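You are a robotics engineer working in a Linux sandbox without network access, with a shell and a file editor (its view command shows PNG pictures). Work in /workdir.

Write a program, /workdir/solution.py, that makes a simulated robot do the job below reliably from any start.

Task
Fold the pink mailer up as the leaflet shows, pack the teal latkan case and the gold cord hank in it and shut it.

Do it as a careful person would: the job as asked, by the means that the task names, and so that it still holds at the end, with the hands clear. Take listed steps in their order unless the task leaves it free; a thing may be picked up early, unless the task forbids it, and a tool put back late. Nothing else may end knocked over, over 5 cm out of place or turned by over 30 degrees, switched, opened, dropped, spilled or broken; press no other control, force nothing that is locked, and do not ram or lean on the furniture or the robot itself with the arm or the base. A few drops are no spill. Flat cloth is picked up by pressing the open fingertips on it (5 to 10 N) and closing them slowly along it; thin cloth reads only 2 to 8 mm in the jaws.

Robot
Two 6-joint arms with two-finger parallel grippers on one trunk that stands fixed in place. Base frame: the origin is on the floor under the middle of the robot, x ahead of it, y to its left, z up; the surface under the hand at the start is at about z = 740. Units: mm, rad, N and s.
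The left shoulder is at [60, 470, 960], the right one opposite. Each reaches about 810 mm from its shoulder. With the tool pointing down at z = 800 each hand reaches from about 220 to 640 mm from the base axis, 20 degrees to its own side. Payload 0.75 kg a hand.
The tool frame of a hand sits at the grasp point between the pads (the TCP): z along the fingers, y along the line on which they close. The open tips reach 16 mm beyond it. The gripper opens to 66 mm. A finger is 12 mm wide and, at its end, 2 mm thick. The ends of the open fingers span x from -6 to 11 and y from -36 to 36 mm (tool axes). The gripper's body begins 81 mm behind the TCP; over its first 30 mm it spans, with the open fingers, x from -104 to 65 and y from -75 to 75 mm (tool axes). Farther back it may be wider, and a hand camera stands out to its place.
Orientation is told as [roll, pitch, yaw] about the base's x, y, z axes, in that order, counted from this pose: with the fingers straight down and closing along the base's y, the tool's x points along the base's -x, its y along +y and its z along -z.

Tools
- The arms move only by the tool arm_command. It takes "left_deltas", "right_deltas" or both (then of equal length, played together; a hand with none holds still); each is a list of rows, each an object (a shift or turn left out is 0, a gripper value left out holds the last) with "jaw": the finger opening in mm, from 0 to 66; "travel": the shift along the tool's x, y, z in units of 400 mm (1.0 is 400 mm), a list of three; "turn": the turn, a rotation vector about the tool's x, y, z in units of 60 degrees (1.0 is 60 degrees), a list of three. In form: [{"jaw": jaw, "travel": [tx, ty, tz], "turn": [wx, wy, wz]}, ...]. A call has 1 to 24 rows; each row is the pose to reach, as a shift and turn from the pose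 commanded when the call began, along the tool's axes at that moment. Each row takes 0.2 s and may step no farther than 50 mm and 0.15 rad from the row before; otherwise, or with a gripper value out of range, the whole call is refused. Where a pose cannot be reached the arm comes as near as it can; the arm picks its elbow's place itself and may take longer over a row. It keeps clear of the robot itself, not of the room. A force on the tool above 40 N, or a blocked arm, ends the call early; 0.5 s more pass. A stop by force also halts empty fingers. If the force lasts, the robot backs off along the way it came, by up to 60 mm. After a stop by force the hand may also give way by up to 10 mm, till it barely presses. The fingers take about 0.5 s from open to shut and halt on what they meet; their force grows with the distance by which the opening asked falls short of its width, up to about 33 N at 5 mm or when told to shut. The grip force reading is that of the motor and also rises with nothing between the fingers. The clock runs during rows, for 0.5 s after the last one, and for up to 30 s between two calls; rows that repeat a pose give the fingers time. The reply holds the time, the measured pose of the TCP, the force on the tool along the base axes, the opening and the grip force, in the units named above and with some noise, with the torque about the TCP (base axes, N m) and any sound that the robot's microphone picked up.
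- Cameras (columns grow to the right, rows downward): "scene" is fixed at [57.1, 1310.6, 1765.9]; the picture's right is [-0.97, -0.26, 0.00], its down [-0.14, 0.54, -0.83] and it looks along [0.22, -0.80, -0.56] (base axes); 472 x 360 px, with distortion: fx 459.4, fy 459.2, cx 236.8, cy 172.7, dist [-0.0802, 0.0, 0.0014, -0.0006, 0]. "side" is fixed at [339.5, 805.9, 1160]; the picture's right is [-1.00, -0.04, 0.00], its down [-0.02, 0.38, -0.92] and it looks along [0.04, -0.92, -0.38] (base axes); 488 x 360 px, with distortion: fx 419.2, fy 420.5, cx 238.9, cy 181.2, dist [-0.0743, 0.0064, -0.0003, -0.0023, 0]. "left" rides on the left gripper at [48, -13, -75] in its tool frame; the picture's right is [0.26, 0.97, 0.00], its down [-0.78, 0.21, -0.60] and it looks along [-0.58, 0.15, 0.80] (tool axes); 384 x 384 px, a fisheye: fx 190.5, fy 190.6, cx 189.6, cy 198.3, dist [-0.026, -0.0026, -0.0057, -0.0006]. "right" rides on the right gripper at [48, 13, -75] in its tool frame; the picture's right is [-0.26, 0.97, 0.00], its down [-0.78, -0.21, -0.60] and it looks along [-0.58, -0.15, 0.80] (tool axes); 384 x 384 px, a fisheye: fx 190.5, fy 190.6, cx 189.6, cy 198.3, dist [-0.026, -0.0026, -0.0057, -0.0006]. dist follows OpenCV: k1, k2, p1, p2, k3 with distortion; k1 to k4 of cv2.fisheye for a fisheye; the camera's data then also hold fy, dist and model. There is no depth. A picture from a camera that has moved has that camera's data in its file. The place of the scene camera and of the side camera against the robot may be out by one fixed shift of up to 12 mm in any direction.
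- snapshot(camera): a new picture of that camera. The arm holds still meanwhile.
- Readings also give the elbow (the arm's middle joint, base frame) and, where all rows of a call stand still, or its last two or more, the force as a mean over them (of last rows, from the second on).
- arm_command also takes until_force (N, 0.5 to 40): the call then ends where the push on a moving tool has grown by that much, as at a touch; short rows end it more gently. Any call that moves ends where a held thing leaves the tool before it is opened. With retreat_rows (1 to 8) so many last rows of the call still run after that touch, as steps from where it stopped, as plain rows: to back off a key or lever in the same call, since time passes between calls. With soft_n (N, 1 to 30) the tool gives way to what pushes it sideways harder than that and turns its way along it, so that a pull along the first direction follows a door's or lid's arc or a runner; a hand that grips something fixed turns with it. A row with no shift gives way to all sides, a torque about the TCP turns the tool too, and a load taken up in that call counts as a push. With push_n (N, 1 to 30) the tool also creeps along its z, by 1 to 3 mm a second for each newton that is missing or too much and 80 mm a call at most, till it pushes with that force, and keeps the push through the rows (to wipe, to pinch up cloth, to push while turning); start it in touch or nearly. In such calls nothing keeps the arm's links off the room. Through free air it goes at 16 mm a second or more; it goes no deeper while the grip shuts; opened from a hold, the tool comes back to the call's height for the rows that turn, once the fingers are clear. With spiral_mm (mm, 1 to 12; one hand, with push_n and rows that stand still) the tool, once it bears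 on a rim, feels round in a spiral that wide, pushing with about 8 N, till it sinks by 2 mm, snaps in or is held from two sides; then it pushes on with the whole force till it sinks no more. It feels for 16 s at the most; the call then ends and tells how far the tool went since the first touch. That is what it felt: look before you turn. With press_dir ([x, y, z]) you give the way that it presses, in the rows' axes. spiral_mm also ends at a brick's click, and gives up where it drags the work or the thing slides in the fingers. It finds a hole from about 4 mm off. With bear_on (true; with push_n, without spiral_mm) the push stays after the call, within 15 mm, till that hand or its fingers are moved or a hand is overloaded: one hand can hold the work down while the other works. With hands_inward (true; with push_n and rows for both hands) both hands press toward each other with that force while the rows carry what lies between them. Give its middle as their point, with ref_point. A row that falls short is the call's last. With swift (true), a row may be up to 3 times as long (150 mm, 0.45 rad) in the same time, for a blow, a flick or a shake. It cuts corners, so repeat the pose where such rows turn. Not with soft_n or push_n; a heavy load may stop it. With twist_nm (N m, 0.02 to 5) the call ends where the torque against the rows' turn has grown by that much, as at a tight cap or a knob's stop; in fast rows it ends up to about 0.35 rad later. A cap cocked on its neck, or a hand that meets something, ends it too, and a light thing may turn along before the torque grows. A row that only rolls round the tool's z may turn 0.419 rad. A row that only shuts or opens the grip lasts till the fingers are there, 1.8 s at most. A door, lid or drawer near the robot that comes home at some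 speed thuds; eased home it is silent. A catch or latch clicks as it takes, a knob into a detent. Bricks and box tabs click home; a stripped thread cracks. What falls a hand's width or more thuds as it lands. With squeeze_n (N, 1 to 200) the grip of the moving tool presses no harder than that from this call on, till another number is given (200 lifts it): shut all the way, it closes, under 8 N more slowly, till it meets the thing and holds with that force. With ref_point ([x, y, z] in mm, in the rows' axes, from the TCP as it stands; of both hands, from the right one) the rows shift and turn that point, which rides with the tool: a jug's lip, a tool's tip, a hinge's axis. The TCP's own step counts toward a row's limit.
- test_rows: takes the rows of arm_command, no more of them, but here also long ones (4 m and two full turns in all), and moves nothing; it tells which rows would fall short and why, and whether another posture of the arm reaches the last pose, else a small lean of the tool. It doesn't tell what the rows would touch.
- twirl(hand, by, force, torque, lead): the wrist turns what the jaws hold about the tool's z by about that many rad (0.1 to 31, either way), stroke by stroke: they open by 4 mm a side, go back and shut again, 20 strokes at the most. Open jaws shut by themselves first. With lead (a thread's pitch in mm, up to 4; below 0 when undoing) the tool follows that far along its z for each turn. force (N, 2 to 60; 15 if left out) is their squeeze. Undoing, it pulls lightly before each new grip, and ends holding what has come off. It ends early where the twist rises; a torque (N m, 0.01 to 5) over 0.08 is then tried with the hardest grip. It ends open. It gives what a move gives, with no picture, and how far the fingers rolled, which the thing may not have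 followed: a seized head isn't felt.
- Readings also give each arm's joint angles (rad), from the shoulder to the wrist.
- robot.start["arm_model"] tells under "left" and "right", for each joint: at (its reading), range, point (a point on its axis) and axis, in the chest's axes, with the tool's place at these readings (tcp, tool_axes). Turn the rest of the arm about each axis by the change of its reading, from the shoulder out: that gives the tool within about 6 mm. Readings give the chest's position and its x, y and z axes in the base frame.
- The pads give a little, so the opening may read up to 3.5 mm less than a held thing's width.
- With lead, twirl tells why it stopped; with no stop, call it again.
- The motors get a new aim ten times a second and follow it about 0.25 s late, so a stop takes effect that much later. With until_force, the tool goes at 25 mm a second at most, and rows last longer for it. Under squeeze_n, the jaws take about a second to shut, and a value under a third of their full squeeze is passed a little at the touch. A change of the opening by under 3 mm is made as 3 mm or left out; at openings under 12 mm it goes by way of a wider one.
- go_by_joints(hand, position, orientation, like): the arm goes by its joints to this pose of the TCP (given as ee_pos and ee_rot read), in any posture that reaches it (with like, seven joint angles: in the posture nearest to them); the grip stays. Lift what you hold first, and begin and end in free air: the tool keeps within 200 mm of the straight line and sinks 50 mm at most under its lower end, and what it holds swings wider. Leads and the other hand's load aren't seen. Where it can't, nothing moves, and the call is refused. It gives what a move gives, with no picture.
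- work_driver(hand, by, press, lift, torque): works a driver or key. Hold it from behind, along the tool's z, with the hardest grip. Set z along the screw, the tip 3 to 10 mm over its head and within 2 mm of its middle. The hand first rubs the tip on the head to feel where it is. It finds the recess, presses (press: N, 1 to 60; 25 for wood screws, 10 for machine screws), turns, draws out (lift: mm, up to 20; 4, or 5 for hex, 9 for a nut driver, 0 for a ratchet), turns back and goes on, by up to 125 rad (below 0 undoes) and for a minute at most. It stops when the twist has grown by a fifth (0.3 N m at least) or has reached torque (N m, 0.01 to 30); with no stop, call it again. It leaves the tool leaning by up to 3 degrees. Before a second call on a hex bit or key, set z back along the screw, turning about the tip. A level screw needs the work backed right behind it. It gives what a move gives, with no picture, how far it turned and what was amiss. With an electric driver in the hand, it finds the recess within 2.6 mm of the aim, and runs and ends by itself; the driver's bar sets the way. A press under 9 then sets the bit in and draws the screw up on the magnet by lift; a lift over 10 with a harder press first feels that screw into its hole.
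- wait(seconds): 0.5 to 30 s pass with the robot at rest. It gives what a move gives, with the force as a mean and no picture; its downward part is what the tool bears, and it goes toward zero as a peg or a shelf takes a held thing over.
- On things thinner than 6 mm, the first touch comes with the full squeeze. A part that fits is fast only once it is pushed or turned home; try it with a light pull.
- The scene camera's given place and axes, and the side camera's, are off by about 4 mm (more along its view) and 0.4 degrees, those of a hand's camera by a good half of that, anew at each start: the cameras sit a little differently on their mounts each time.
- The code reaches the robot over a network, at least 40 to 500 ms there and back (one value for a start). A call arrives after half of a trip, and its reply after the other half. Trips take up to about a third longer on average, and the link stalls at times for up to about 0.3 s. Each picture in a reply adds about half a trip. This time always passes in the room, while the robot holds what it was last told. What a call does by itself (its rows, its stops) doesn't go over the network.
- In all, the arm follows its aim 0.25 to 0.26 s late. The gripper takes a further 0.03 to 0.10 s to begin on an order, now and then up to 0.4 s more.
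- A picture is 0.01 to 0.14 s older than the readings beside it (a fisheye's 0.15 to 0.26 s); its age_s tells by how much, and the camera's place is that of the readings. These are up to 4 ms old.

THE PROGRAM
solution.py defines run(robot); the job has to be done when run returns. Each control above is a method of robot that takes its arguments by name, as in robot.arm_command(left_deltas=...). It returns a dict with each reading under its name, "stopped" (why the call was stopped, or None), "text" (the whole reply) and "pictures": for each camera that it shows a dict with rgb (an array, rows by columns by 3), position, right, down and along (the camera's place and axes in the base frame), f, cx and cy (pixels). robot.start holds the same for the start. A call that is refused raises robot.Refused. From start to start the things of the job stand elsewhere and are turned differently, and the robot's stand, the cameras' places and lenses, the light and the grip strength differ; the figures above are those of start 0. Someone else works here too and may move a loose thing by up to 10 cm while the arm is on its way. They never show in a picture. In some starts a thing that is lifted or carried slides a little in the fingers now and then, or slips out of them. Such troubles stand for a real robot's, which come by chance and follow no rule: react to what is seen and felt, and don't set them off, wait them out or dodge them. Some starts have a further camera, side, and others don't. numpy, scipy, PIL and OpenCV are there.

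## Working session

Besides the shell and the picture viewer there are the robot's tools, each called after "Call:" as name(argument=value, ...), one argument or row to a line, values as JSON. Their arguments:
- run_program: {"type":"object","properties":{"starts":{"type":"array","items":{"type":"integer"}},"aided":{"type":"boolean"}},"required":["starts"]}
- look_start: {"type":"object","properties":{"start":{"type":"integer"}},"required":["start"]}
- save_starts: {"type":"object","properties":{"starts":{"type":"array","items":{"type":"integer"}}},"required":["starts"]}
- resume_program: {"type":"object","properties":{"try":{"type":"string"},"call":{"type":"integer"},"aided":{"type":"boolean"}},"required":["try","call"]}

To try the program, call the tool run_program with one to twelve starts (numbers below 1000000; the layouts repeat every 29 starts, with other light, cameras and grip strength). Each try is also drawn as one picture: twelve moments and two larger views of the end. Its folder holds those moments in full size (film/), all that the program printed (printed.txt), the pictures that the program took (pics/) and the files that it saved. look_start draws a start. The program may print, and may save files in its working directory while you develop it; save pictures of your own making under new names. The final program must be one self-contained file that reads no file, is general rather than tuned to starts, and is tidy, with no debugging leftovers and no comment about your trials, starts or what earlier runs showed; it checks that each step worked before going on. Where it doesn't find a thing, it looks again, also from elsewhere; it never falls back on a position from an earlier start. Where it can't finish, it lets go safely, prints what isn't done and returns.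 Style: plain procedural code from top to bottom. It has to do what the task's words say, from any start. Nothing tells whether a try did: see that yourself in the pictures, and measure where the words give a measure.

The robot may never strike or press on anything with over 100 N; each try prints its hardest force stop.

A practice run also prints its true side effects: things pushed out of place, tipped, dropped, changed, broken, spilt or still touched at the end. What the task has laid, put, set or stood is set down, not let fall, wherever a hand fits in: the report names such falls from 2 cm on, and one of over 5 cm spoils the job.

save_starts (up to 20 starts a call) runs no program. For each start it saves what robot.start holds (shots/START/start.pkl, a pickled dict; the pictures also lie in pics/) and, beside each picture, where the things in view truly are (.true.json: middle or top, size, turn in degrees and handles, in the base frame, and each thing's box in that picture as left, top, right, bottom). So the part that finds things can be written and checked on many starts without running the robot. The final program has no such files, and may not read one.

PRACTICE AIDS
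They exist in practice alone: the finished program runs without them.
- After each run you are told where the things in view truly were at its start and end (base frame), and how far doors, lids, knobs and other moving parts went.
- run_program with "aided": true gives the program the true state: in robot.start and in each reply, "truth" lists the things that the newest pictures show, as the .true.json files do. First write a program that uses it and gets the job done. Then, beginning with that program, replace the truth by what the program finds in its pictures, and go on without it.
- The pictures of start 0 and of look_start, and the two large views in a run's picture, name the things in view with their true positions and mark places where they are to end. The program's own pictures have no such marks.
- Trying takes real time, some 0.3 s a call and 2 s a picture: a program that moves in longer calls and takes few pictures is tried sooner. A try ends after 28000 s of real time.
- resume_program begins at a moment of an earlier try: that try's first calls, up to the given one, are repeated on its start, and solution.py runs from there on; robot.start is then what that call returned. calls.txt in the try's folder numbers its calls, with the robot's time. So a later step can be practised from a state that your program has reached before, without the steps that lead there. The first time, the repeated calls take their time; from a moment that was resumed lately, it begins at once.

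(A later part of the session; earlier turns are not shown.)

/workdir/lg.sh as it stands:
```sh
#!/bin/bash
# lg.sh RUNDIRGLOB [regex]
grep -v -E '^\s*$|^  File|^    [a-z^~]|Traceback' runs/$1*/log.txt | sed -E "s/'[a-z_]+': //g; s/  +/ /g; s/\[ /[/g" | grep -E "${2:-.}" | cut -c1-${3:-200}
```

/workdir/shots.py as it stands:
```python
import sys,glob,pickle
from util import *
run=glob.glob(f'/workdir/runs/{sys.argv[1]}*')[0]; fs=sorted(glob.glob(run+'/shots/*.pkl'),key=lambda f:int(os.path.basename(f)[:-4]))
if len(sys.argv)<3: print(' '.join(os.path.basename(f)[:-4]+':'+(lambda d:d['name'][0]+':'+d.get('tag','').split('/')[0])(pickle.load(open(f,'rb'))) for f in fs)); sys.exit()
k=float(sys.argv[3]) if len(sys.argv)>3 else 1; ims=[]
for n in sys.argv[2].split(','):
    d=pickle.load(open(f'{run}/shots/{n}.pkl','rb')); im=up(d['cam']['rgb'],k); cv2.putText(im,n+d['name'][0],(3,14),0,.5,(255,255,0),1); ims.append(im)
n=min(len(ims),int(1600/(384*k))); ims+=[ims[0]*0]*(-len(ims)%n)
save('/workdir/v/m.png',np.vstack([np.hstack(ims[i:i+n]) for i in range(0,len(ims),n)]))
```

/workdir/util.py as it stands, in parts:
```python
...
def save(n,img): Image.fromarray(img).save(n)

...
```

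```bash
cd /workdir; python3 sm.py 094 | cut -c1-1100
```

```text
094_start0 b96 | m |RETRY1 | | d | bearL3 bearL18 bearL87 | d bearR16 bearR85 | back46 | d front12 {front=146} front146(-41) | fearL83 | fearR88 | | | d innerL19 | innerR17 | {topL=133,topR=120} topR70(+10) topL77 | d outerL42 | back90 back89 t s CC outerL90 back89 | outerR85(-35) t s CC outerR90 | | |  wingL93 |  wingR92 | tuck41 | {lid=36,tuck=146} lid37 {lid=74,tuck=138} {lid=91,tuck=88} lid91 <<DONE 452 2 1307>>
094_start1 b96 | | m |RETRY1 | d fit0.19 ERR[46.9, -15.1, 15.5] d fit0.2 ERR[46.0, -14.5, 15.3] d fit0.2 ERR[45.7, -14.1, 15.2] d fit0.2 ERR[45.5, -13.2, 15.0] d fit0.19 ERR[46.3, -14.1, 15.4] <<TROUBLE the hands are not gauged the mailer does not follow>> |RETRY1 d fit0.2 ERR[47.1, -15.3, 15.4] d fit0.19 ERR[47.1, -14.5, 15.4] d fit0.2 ERR[46.0, -14.1, 15.2] d fit0.2 ERR[46.3, -14.4, 15.2] d fit0.2 ERR[45.3, -14.3, 15.3] <<TROUBLE the hands are not gauged the mailer does not follow>> |RETRY2 d fit0.19 ERR[46.9, -14.7, 15.3] d fit0.2 ERR[46.5, -14.9, 15.1] d fit0.2 ERR[45.8, -14.0, 15.2] d fit0.2 ERR[46.9, -14.1, 15.3] d fit0.2 ERR[46.2, -14.2, 15.2] <<TROUBLE the hands are not gauged the mailer does not follow>> |RETRY3 d fit0.19 ERR[46.6, -14.3, 15.3] d fit0.2 ERR[46.9, -14.3, 15.2] d fit0.2 ERR[46.3, -13.8, 15.3] d fit0.2 ERR[46.4, -14.9, 15.2] d fit0.2 ERR[46.3, -13.2, 15.0] <<TROUBLE the hands are not gauged the mailer does not follow>> <<FAILED 213 Failed('the hands are not gauged') ['opening', 'achieve'] 325>>
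094_start2 b97 | m |RETRY1 | | d d d d d <<TROUBLE the hands are not gauged the mailer does not follow>> |RETRY1 d d d d d <<TROUBLE the hands are not gauged the mailer does not follow>> |RETRY2 d d d d d <<TROUBLE the hands are not gauged the mailer does not follow>> |RETRY3 d d d d d <<TROUBLE the hands are not gauged the mailer does not follow>> <<FAILED 214 Failed('the hands are not gauged') ['opening', 'achieve'] 370>>
094_start3 b94 | m |RETRY1 | | d | bearL16 bearL84 | d bearR16 bearR86 | back45 | d front0(-6) |RETRY1 front10(-11) ERR[-1.1, 6.7, -0.2] |RETRY2 d front17(-11) ERR[-0.2, 7.0, -0.1] |RETRY3 {front=146} front146(-42) | fearL87 | fearR88 | | | d innerL17 | innerR20 | fit0.51 fit0.51 {topR=114} topL71 topR68(+19) | outerL40 | back89 t t t s CC outerL90 back89 | outerR85(-35) t t s CC outerR90 | | |  wingL92 |  wingR93 | tuck39(+8) | {lid=73} lid73(+53) fit0.23 ERR[-49.1, 7.5, -1.0] lid73 fit0.36 ERR[-20.7, -13.9, 25.4] {front=90,lid=88,tuck=23} {front=91,lid=87,tuck=45} lid53 |RETRY1 lid71 {lid=78} {lid=86,tuck=51} lid86(-35) |RETRY2 lid72 {lid=78} {lid=86,tuck=50} lid65(+79) fit0.57 lid65(+79) fit0.57 lid64 fit0.68 |RETRY3 <<TROUBLE the lid is not shut cannot reach [536. 146. 967.] [ 0.5  1.1  0.1  0.2  1.9 -1.5] 0.007743150139463827>> lid83 tuck44 <<FAILED 548 Failed('the lid is not shut') ['part3', 'closing', 'achieve'] 1464>>
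094_start4 b92 | | m |RETRY1 | d | bearL17 bearL86 | d bearR17 bearR86 | back46 | d front11 {front=142} front142(-39) fit0.61 | fearL90 fit0.67 | fearR88 | | | d innerL19 | innerR19 | fit0.64  topR75 topL71 | outerL42 | back90 t t s CC back90 outerL90 | outerR81(-35) t t t t t t t s CC outerR90 | | |  wingL94 |  wingR92 | tuck5(+40) fit0.25 ERR[-24.8, -3.3, -1.4] tuck5(+47) | <<TROUBLE the lid is not shut cannot reach [ 483.   46. 1000.] [ 0.7  0.8  0.5  0.2  1.6 -0.7] 0.007798067728356888>> lid23 tuck5 |RETRY1 <<TROUBLE the lid is not shut cannot reach [470. 101. 986.] [ 0.6  0.9  0.5  0.5  1.9 -0.8] 0.004327862428617474>> lid23 tuck5 |RETRY2 <<TROUBLE the lid is not shut cannot reach [469. 102. 986.] [ 0.6  0.9  0.5  0.5  1.9 -0.8] 0.002670433768275681>> lid23 tuck5 |RETRY3 <<TROUBLE the lid is not shut cannot reach [470. 102. 986.] [ 0.6  1.1  0.1  0.5  2.1 -0.7] 0.01723427360641248>> lid23 tuck5 <<FAILED 472 Failed('the lid is not shut') ['part3', 'closing', 'achieve'] 1321>>
094_start10 b98 | m |RETRY1 | m |RETRY1 | d | bearL16 bearL84 | bearR16 bearR85 | <<TROUBLE the back wall is not up cannot reach [410. -89. 772.] [0.6 1.2 0.7 0.5 1.8 0.5] 1.3447062959433727e-09>> back0 |RETRY1 d back48 | d front0 |RETRY1 front9 {front=139} front139(-54) | d fearL88 | fearR88 | | | d innerL18 | innerR20 | fit0.67 {topL=130,topR=135} topR79(-9) topL76 | d outerL38 | back89 t t t s CC back89 outerL90 | <<STOPPED stopped in row 7 (left hand): the force on the tool passed its>> <<TROUBLE a side wall is not locked stopped in row 7 (left hand): the force on the tool passed its limit at 44 N (the readings are f>> outerR1 topR77(-7) innerR-5(+8) back89 |RETRY1 outerR81(-34) t t t s CC outerR90 | | <<TROUBLE the gold cord hank is not packed the gold cord hank has slipped out>> |RETRY1 |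  wingL92 |  wingR92 | tuck0(+45) fit0.03 ERR[-173.3, 16.8, -1.2] tuck0(+15) |RETRY1 <<TROUBLE the flap is not folded the flap is not gripped>> tuck0(+18) fit0.62 |RETRY2 <<TROUBLE the flap is not folded the flap is not gripped>> tuck1(+102) fit0.61 | <<TROUBLE the lid is not shut cannot reach 
094_start18 b98 | | m |RETRY1 | d | bearL1 bearL15 bearL84 | bearR16 bearR84 | d back46 | d front12 {front=142} front142(-56) | fearL88 | d fearR88 | | | d innerL16 | innerR16 | {topL=122,topR=119} topL72(+13) topR71(+15) | outerL42 | back89 back88 t s CC outerL90 back88 | outerR81(-38) ERR[2.2, 7.2, 0.4] t t s CC outerR90 ERR[5.7, 0.8, -0.3] | | |  wingL93 |  wingR93 | tuck42 | {lid=34,tuck=148} lid34 {lid=69} {lid=84,tuck=102} lid84(-38) |RETRY1 lid57(+82) fit0.61 {lid=74,tuck=86} {front=91,lid=86,tuck=51} lid86(-38) |RETRY2 lid58 {lid=75,tuck=88} {lid=86,tuck=50} lid86(-38) |RETRY3 lid59 {lid=76,tuck=86} {lid=81,tuck=80} lid53 <<FAILED 499 Failed('the lid is not shut') ['part3', 'closing', 'achieve'] 1587>>
094_start21 b96 | m |RETRY1 | | d | bearL16 bearL85 | bearR17 bearR84 | d back46 | d <<STOPPED stopped in row 5 (right hand): the force on the tool passed it>> <<TROUBLE the front wall is not up stopped in row 5 (right hand): the force on the tool passed its limit at 40 N (the readings are f>> front0 |RETRY1 front12 {front=141} front141(-55) | fearL88 | fearR86 | | | d innerL20 | innerR14 |  topL71 topR72 | outerL39 | back90 t t s CC outerL90 back90 | outerR82(-35) t t s CC outerR90 | | |  wingL93 |  wingR92 | tuck41 | {lid=33,tuck=148} lid33 {lid=67,tuck=150} {lid=75,tuck=122} lid75(-35) |RETRY1 lid50 {front=91,lid=74,tuck=88} {lid=86,tuck=49} lid49 |RETRY2 lid58(+83) fit0.44 lid58 fit0.68 {lid=76,tuck=87} {lid=86,tuck=49} lid86(-37) |RETRY3 lid59(+79) fit0.45 lid59(+77) fit0.45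 {lid=78,tuck=83} {lid=86,tuck=49} lid86(-35) <<FAILED 510 Failed('the lid is not shut') ['part3', 'closing', 'achieve'] 1416>>
```

```bash
cd /workdir && for s in 0 18 21 3 4 10; do echo "== $s"; awk '/STAGE the flap/{f=1} /STAGE the lid is not shut 1/{f=0} /STAGE the flap is not folded 1/{f=0} f' runs/094_start$s/log.txt | grep -v -E '^\s*$|near|STAGE' | sed -E 's/  +/ /g; s/\[ /[/g; s/ (inner|outer|top|wing)[LR]=[0-9+-]+//g' | cut -c1-170; done
```

```text
== 0
#426 gripped: l tip[54.9 34.2 173.7] e[-1.6 -1.7 -4.2] F[3.8 -4.6 16.4] j2.2 box(353,5,-2.0) back=90 lid=1 tuck=-2 
#427 bent: l tip[50.1 36. 172.1] e[-2.4 0.1 -2.4] F[-1. -1.7 12.9] j2.2 box(355,6,-3.0) z747 tilt6 front=89 lid=14 tuck=72 
 see#434 fit 1.00 [2.4 -0.3 0.6] lid=14-15 tuck*=41-1
#437 swept: l tip[15. 34.9 175.1] e[-2.3 -0.1 -0.4] F[2.2 0.4 8.1] j62.2 box(354,7,-3.0) back=91 lid=10 tuck=78 
#438 vee: l tip[55.3 35.8 143.9] e[-2.7 0.8 -5.4] F[3.9 -4.4 0.9] j33.3 box(357,8,-4.0) back=90 lid=3 tuck=132 
#439 lid: l tip[-4.1 37.5 121.2] e[-1.5 2.5 -4.1] F[0.7 -1.2 4.6] j33.3 box(337,8,-3.0) back=91 lid=36 tuck=146 
 see#442 fit 1.00 [0.1 0. 0.4] lid*=37-0
r 69.70851054610445 a0 37.463012646985405
#443 lid: l tip[-9.9 38.2 82.2] e[-0.7 3.1 -5.1] F[1.4 -1. 4. ] j33.7 box(334,9,-2.0) lid=74 tuck=138 
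#444 opened: l tip[-7.1 35.4 85.6] e[2.6 0.5 0.4] F[-1.3 3.1 2.3] j58.5 box(331,10,-1.0) lid=71 tuck=103 
#445 press: l tip[-12.4 35.8 64.8] e[0.4 1. -1. ] F[1.4 -1.3 17.6] j58.8 box(329,11,-1.0) lid=91 tuck=88 
 see#451 fit 0.98 [1.7 0.7 0. ] lid*=91-3
#452 end: box(329,10,-1.0) 
DONE 452 2 1307
== 18
#426 gripped: l tip[54.8 36. 172.9] e[-1.7 -0. -5. ] F[-0.1 -0.9 16.4] j2.1 box(375,5,-4.0) back=89 lid=0 
#427 bent: l tip[50.9 34.1 174.7] e[-1.8 -1.8 0.1] F[-0.1 -2.3 14.3] j2.1 box(376,6,-4.0) z749 tilt8 lid=14 tuck=74 
 see#434 fit 0.91 [0.2 0.4 0.4] lid=14-17 tuck*=42+0
#437 swept: l tip[15.1 36.1 169.7] e[-2.1 1.2 -5.9] F[3.2 -3.5 7. ] j62.1 box(374,7,-5.0) back=90 lid=9 tuck=95 
#438 vee: l tip[57.2 35.5 143.2] e[-0.6 0.3 -6. ] F[3.2 -3.3 1.8] j33.0 box(376,7,-6.0) lid=1 tuck=135 
#439 lid: l tip[-2.9 36.7 121.6] e[-0.5 1.7 -3.9] F[1.6 -2.5 4.1] j33.9 box(352,8,-6.0) back=91 lid=34 tuck=148 
 see#442 fit 0.80 [0. -2.8 0.6] lid*=34-2
r 67.83270400666814 a0 35.98005329409983
#443 lid: l tip[-8.5 37.4 84.1] e[-1. 2.5 -2.7] F[-1. 0. 6.7] j33.9 box(338,7,-5.0) lid=69 
#444 opened: l tip[-5.6 34.8 86.4] e[2.4 -0.1 1.7] F[-2. 3.9 2.8] j58.5 box(338,6,-5.0) lid=66 tuck=114 
#445 press: l tip[-9.8 33. 69.7] e[0.1 -1.7 3.4] F[1.5 -2.7 18.2] j60.3 box(339,4,-5.0) lid=84 tuck=102 
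 see#451 fit 1.00 [-0. -0.2 0.6] lid*=84-38 front=89+4 tuck=102-14
== 21
#437 gripped: l tip[53.6 34.8 173.3] e[-2.9 -1.2 -4.6] F[-1.6 -0.6 16. ] j2.0 box(368,9,-2.0) back=90 lid=0 tuck=0 
#438 bent: l tip[49.2 32.6 176.7] e[-3.4 -3.1 2.2] F[-0.5 -3.8 14.2] j2.4 box(368,9,-2.0) z748 tilt6 front=89 lid=13 tuck=73 
 see#445 fit 0.89 [1.3 -0.8 0.9] lid=13-16 tuck*=41+1
#448 swept: l tip[14.7 34.4 172.6] e[-2.7 -0.7 -2.9] F[2.5 -2.6 8.2] j62.0 box(367,11,-3.0) lid=9 tuck=90 
#449 vee: l tip[56.9 35.2 143.7] e[-1.3 0. -5.5] F[4.7 -4.8 3.4] j33.6 box(367,10,-3.0) lid=2 tuck=138 
#450 lid: l tip[-3.3 38.4 120.5] e[-0.8 3.2 -4.7] F[1.9 -0.4 2.1] j33.6 box(342,13,-3.0) back=91 lid=33 tuck=148 
 see#453 fit 0.90 [0.3 -1.2 0.1] lid*=33-3
r 65.31291827370312 a0 32.73785837174995
#454 lid: l tip[-5.5 35.9 86.4] e[-0.6 0.8 0.3] F[-1. -0.5 6.8] j34.0 box(325,13,-2.0) lid=67 tuck=150 
#455 opened: l tip[-3.2 34.1 86.8] e[3.1 -0.8 2.8] F[-2.3 4. 6.2] j56.8 box(325,12,-2.0) lid=62 tuck=123 
#456 press: l tip[-5.9 30.8 78.6] e[2.1 -3.6 12.1] F[-1.1 0.1 20.6] j58.8 box(327,9,-2.0) lid=75 tuck=122 
 see#462 fit 1.00 [0.2 -1.4 0.1] lid*=75-35
== 3
#478 gripped: l tip[54.6 36.4 175.3] e[-1.9 0.4 -2.6] F[3.8 -4.2 20.6] j2.0 box(372,1,-2.0) back=90 lid=1 tuck=-2 
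#479 bent: l tip[49. 34.9 175. ] e[-3.6 -0.9 0.4] F[-1.8 -2.1 14. ] j1.7 box(371,2,-3.0) z749 tilt8 front=89 lid=16 tuck=70 
 see#486 fit 0.85 [1.8 -0.9 -0.4] back=90+6 lid=6-9 tuck*=39+8
#489 swept: l tip[14.2 34.3 173.1] e[-3.2 -0.7 -2.4] F[3.6 -2.9 9. ] j62.2 box(371,2,-2.0) lid=19 tuck=47 
#490 vee: l tip[56. 34.9 152.4] e[-2.1 0. 3.1] F[2.8 -5.7 4.7] j33.3 box(375,2,-2.0) z764 tilt23 lid=56 tuck=39 
#491 lid: l tip[-4.1 38.9 119.3] e[-1.3 3.8 -5.8] F[0.4 -1.8 2.8] j33.0 box(385,9,-6.0) back=91 lid=73 
 see#494 fit 0.23 [-49.1 7.5 -1. ] lid*=73+53 tuck=39+106
 see#494 fit 0.36 [-20.7 -13.9 25.4] back=91+4 lid*=73+2 tuck=39+106
r 68.8534657608273 a0 39.65337219834562
#495 lid: l tip[-7.4 33.9 95.2] e[1.4 -1.2 8.3] F[-3.2 4.1 15.9] j31.9 box(371,9,-4.0) back=90 front=90 lid=88 tuck=23 
#496 opened: l tip[-10.1 35.7 83.6] e[-0.7 0.8 -0.9] F[-2.3 2.9 2.2] j58.0 box(349,19,3.0) back=91 lid=83 tuck=32 
#497 press: l tip[-13.5 34. 70.2] e[-1.3 -0.8 4.4] F[-2.3 1.3 19.3] j58.2 box(350,18,3.0) front=91 lid=87 tuck=45 
 see#503 fit 0.83 [-0.5 -0.5 0.2] lid*=53-1 tuck=40+50
== 4
#424 gripped: l tip[54.8 35.4 170.8] e[-1.7 -0.5 -7.1] F[-0.1 -0.8 16.9] j2.2 box(375,2,-4.0) back=90 lid=0 
#425 bent: l tip[49.7 40.6 151.2] e[-2.5 4.6 -22.7] F[1.1 -1.3 2.4] j2.4 box(498,2,-5.0) z765 tilt23 back=91 front=89 lid=41 tuck=12 
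 see#432 fit 0.25 [-24.8 -3.3 -1.4] lid=23-26 tuck*=5+40
 see#432 fit 0.79 [-0.5 -0.5 -0. ] lid=23-26 tuck*=5+47
TROUBLE the lid is not shut cannot reach [483. 46. 1000.] [0.7 0.8 0.5 0.2 1.6 -0.7] 0.007798067728356888
 see#442 fit 0.98 [0. -0.5 -0.1] lid*=23-3 tuck*=5+2
== 10
#511 gripped: l tip[53.3 34.2 169.6] e[-3. -1.9 -8.3] F[1.1 -1.6 17.3] j2.2 box(364,1,-1.0) back=90 lid=1 tuck=-1 
#512 bent: l tip[48.1 39.5 150.8] e[-4.3 3.3 -23. ] F[0. -0.2 2.2] j2.3 box(510,4,-2.0) z777 tilt39 back=91 lid=35 tuck=2 
 see#519 fit 0.03 [-173.3 16.8 -1.2] lid=35-38 tuck*=0+45
 see#519 fit 0.93 [-0.7 4.1 0.4] back=91+9 lid=35-37 tuck*=0+15
#546 gripped: l tip[50.5 45.3 149.1] e[-3.5 8.8 -28.3] F[-1.2 0.8 0.2] j0.0 box(369,-11,-5.0) lid=19 tuck=1 
TROUBLE the flap is not folded the flap is not gripped
 see#554 fit 0.61 [0.6 1.8 0.6] back=90+11 lid=18-20 tuck*=1+102
TROUBLE the lid is not shut cannot reach [433. 55. 982.] [0.7 1.1 0.1 0.5 2. -0.7] 0.023872223374370116
 see#564 fit 0.48 [0.7 1.7 0.9] back=90+11 lid*=18+87 tuck*=1+101
 see#564 fit 0.48 [0.7 1.7 0.8] back=90+11 lid*=18+87 tuck*=1+101
 see#568 fit 0.98 [0.2 1.6 0.5] lid*=18-4 tuck*=1+120
```

```bash
cd /workdir && for s in 18 21; do echo "== $s"; awk '/STAGE the lid is not shut 1/{f=1} /STAGE the lid is not shut 2/{f=0} f' runs/094_start$s/log.txt | grep -v -E '^\s*$|near|STAGE' | sed -E 's/  +/ /g; s/\[ /[/g; s/ (inner|outer|top|wing)[LR]=[0-9+-]+//g' | cut -c1-170; done; python3 shots.py 094_start21 | tr ' ' '\n' | tail -22 | tr '\n' ' '; python3 shots.py 094_start21 452,453,461,462,468,469 1.3
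```

```text
== 18
#455 vee: l tip[-4.7 36.6 121.7] e[-0.3 1.5 -2. ] F[0.5 -1.2 1.7] j33.0 box(364,1,-12.0) lid=56 tuck=96 
 see#458 fit 0.61 [1.1 2.9 0.3] lid*=57+82 tuck=96+49
r 103.56951034209892 a0 57.355275391453944
#459 lid: l tip[-43.8 38.5 92.7] e[-1.6 3.7 -4.6] F[1.6 -0.7 1.9] j33.0 box(360,4,-11.0) lid=74 tuck=86 
#460 opened: l tip[-41.7 36.6 93. ] e[1.1 1.3 -1.2] F[-2.1 3.9 0.7] j58.5 box(356,6,-10.0) front=90 lid=72 tuck=84 
#461 press: l tip[-46.8 34.9 70. ] e[-0.2 0.1 4.1] F[-0.5 1.8 18.7] j58.8 box(356,5,-10.0) front=91 lid=86 tuck=51 
 see#467 fit 1.03 [-1.3 0.3 0. ] lid*=86-38 tuck=51+29
== 21
#466 vee: l tip[0.9 35.5 128.5] e[-1.4 0.6 -1.3] F[0. -0.7 1.1] j32.0 box(351,12,-9.0) lid=50 tuck=104 
 see#469 fit 0.86 [1. 1.2 1. ] lid*=50-5 tuck=104+42
r 98.42134173978673 a0 50.25058258708716
#470 lid: l tip[-37.7 36.6 92.8] e[-0.6 1.7 -2.9] F[1.9 -1.1 3.2] j32.4 box(350,16,-9.0) front=91 lid=74 tuck=88 
#471 opened: l tip[-36.1 35.9 91.4] e[1.5 0.8 -1.5] F[-2.6 3.9 1.8] j58.4 box(345,19,-9.0) lid=73 tuck=84 
#472 press: l tip[-40.4 34.1 71.4] e[0.8 -0.7 5.3] F[-0.5 1.6 18.1] j58.8 box(344,19,-8.0) lid=86 tuck=49 
 see#478 fit 1.01 [0. -0.7 0.5] lid*=49-1
419:l:wing 420:r:wing 432:l:achieve 433:r:achieve 444:l:achieve 445:r:achieve 452:l:shut_lid 453:r:shut_lid 461:l:achieve 462:r:achieve 468:l:shut_lid 469:r:shut_lid 477:l:achieve 478:r:achieve 484:l:shut_lid 485:r:shut_lid 493:l:achieve 494:r:achieve 500:l:shut_lid 501:r:shut_lid 509:l:achieve 510:r:achieve 
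```

```bash
cd /workdir
python3 shots.py 094_start0 433,434,441,442 1 && cp v/m.png v/m1.png && python3 shots.py 094_start10 518,519,567,568 1 && python3 -c "
from PIL import Image
a=Image.open('v/m1.png');b=Image.open('v/m.png');c=Image.new('RGB',(a.width,a.height*2));c.paste(a,(0,0));c.paste(b,(0,a.height));c.save('v/m.png')"; ./lg.sh 094_start1/ 2>/dev/null | head -0; grep -m4 pulled runs/094_start1/log.txt | cut -c1-200; grep -m6 pulled runs/094_start2/log.txt | cut -c1-200; grep -h -B3 STOPPED runs/094_start21/log.txt runs/094_start10/log.txt | grep -v '^$' | cut -c1-200 | grep -B3 passed
```

```text
#43 pulled: l tip[  3.  107.6  32.4] e[ 2.9 -2.2 30.3] F[-2.8  3.8  2. ] j0.0 r tip[  -4.6 -106.1   68.6] e[-4.3  3.7 66.5] F[-2.5 -4.7  0. ] j0.0 box(262,30,-24.3)   [42: right hand out of reach, app
#50 pulled: l tip[  1.2 107.2  31.9] e[ 1.2 -2.7 29.8] F[-2.4  2.5  1.9] j0.0 r tip[  -2.3 -104.    71.3] e[-2.1  5.7 69.2] F[-2.2 -3.1  0.6] j0.0 box(262,30,-24.3)   [49: right hand out of reach, app
#57 pulled: l tip[  2.  106.4  32.9] e[ 2.  -3.4 30.8] F[-2.2  2.6  1.1] j0.0 r tip[  -1.1 -102.3   70.7] e[-1.   7.4 68.6] F[-3.1 -3.8  0.6] j0.0 box(262,30,-24.3)  
#64 pulled: l tip[  1.3 105.9  32.7] e[ 1.2 -4.  30.6] F[-1.5  2.1  1.3] j0.0 r tip[  -2.2 -103.6   71.8] e[-2.   6.1 69.7] F[-3.6 -3.2 -0.1] j0.0 box(262,30,-24.3)  
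#44 pulled: l tip[ -0.6 106.6   3.1] e[-0.6 -3.1  1. ] F[ 3.7 -5.9  3.8] j0.0 r tip[  -0.8 -110.     4. ] e[-0.7 -0.1  2. ] F[-3.6 -3.2  1.1] j0.0 box(277,-4,-18.0)   [43: right hand out of reach, app
#51 pulled: l tip[ -1.7 106.4   3. ] e[-1.9 -3.5  0.9] F[ 1.  -4.1  4.1] j0.0 r tip[   0.3 -108.7    4.8] e[0.4 1.2 2.8] F[-2.5 -2.9  1. ] j0.0 box(278,1,-18.0)  
#58 pulled: l tip[ -2.  108.7   2.2] e[-2.  -1.2  0.2] F[ 1.8 -3.2  5. ] j0.0 r tip[  -0.4 -109.1    3.7] e[-0.4  0.8  1.7] F[-2.5 -3.5  1. ] j0.0 box(278,1,-17.7)  
#65 pulled: l tip[ -0.6 107.9   2.8] e[-0.6 -2.   0.7] F[ 2.2 -3.9  5.8] j0.0 r tip[  -0.9 -109.     3.3] e[-0.8  0.9  1.3] F[-1.5 -3.2  0.2] j0.0 box(278,1,-18.0)  
#72 pulled: l tip[ -1.2 108.5   2.5] e[-1.2 -1.5  0.5] F[ 0.8 -2.1  7.2] j0.0 r tip[  -0.7 -109.3    4.6] e[-0.7  0.6  2.6] F[-1.7 -2.8  0.9] j0.0 box(278,1,-18.0)  
#87 pulled: l tip[ -1.  107.9   2.7] e[-1.  -2.   0.7] F[ 1.8 -4.3  6.3] j0.0 r tip[  -0.1 -108.     4. ] e[-0.1  1.8  1.9] F[-3.2 -2.4  0.7] j0.0 box(279,2,-18.0)  
STAGE the front wall is not up 0
#144 pulled: l tip[-10.7 103.5   2.5] e[-5.5 -1.6  0.5] F[-8.8  6.  19.2] j0.0 r tip[  -9.4 -104.8    2.6] e[-4.1  0.2  0.6] F[-9.8 -6.5 20.3] j0.0 box(383,2,0.0) back=42 wingL=-1 
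  see#149 fit 0.97 [-0.6 -0.2  0.2] 
STOPPED stopped in row 5 (right hand): the force on the tool passed its limit 
--
--
  see#357 fit 1.04 [ 1.2  0.8 -0.4] topR=77-9 innerR=-5+11 back*=89+1 outerL*=90-1
STAGE a side wall is not locked 0
STOPPED stopped in row 7 (left hand): the force on the tool passed its limit a
```

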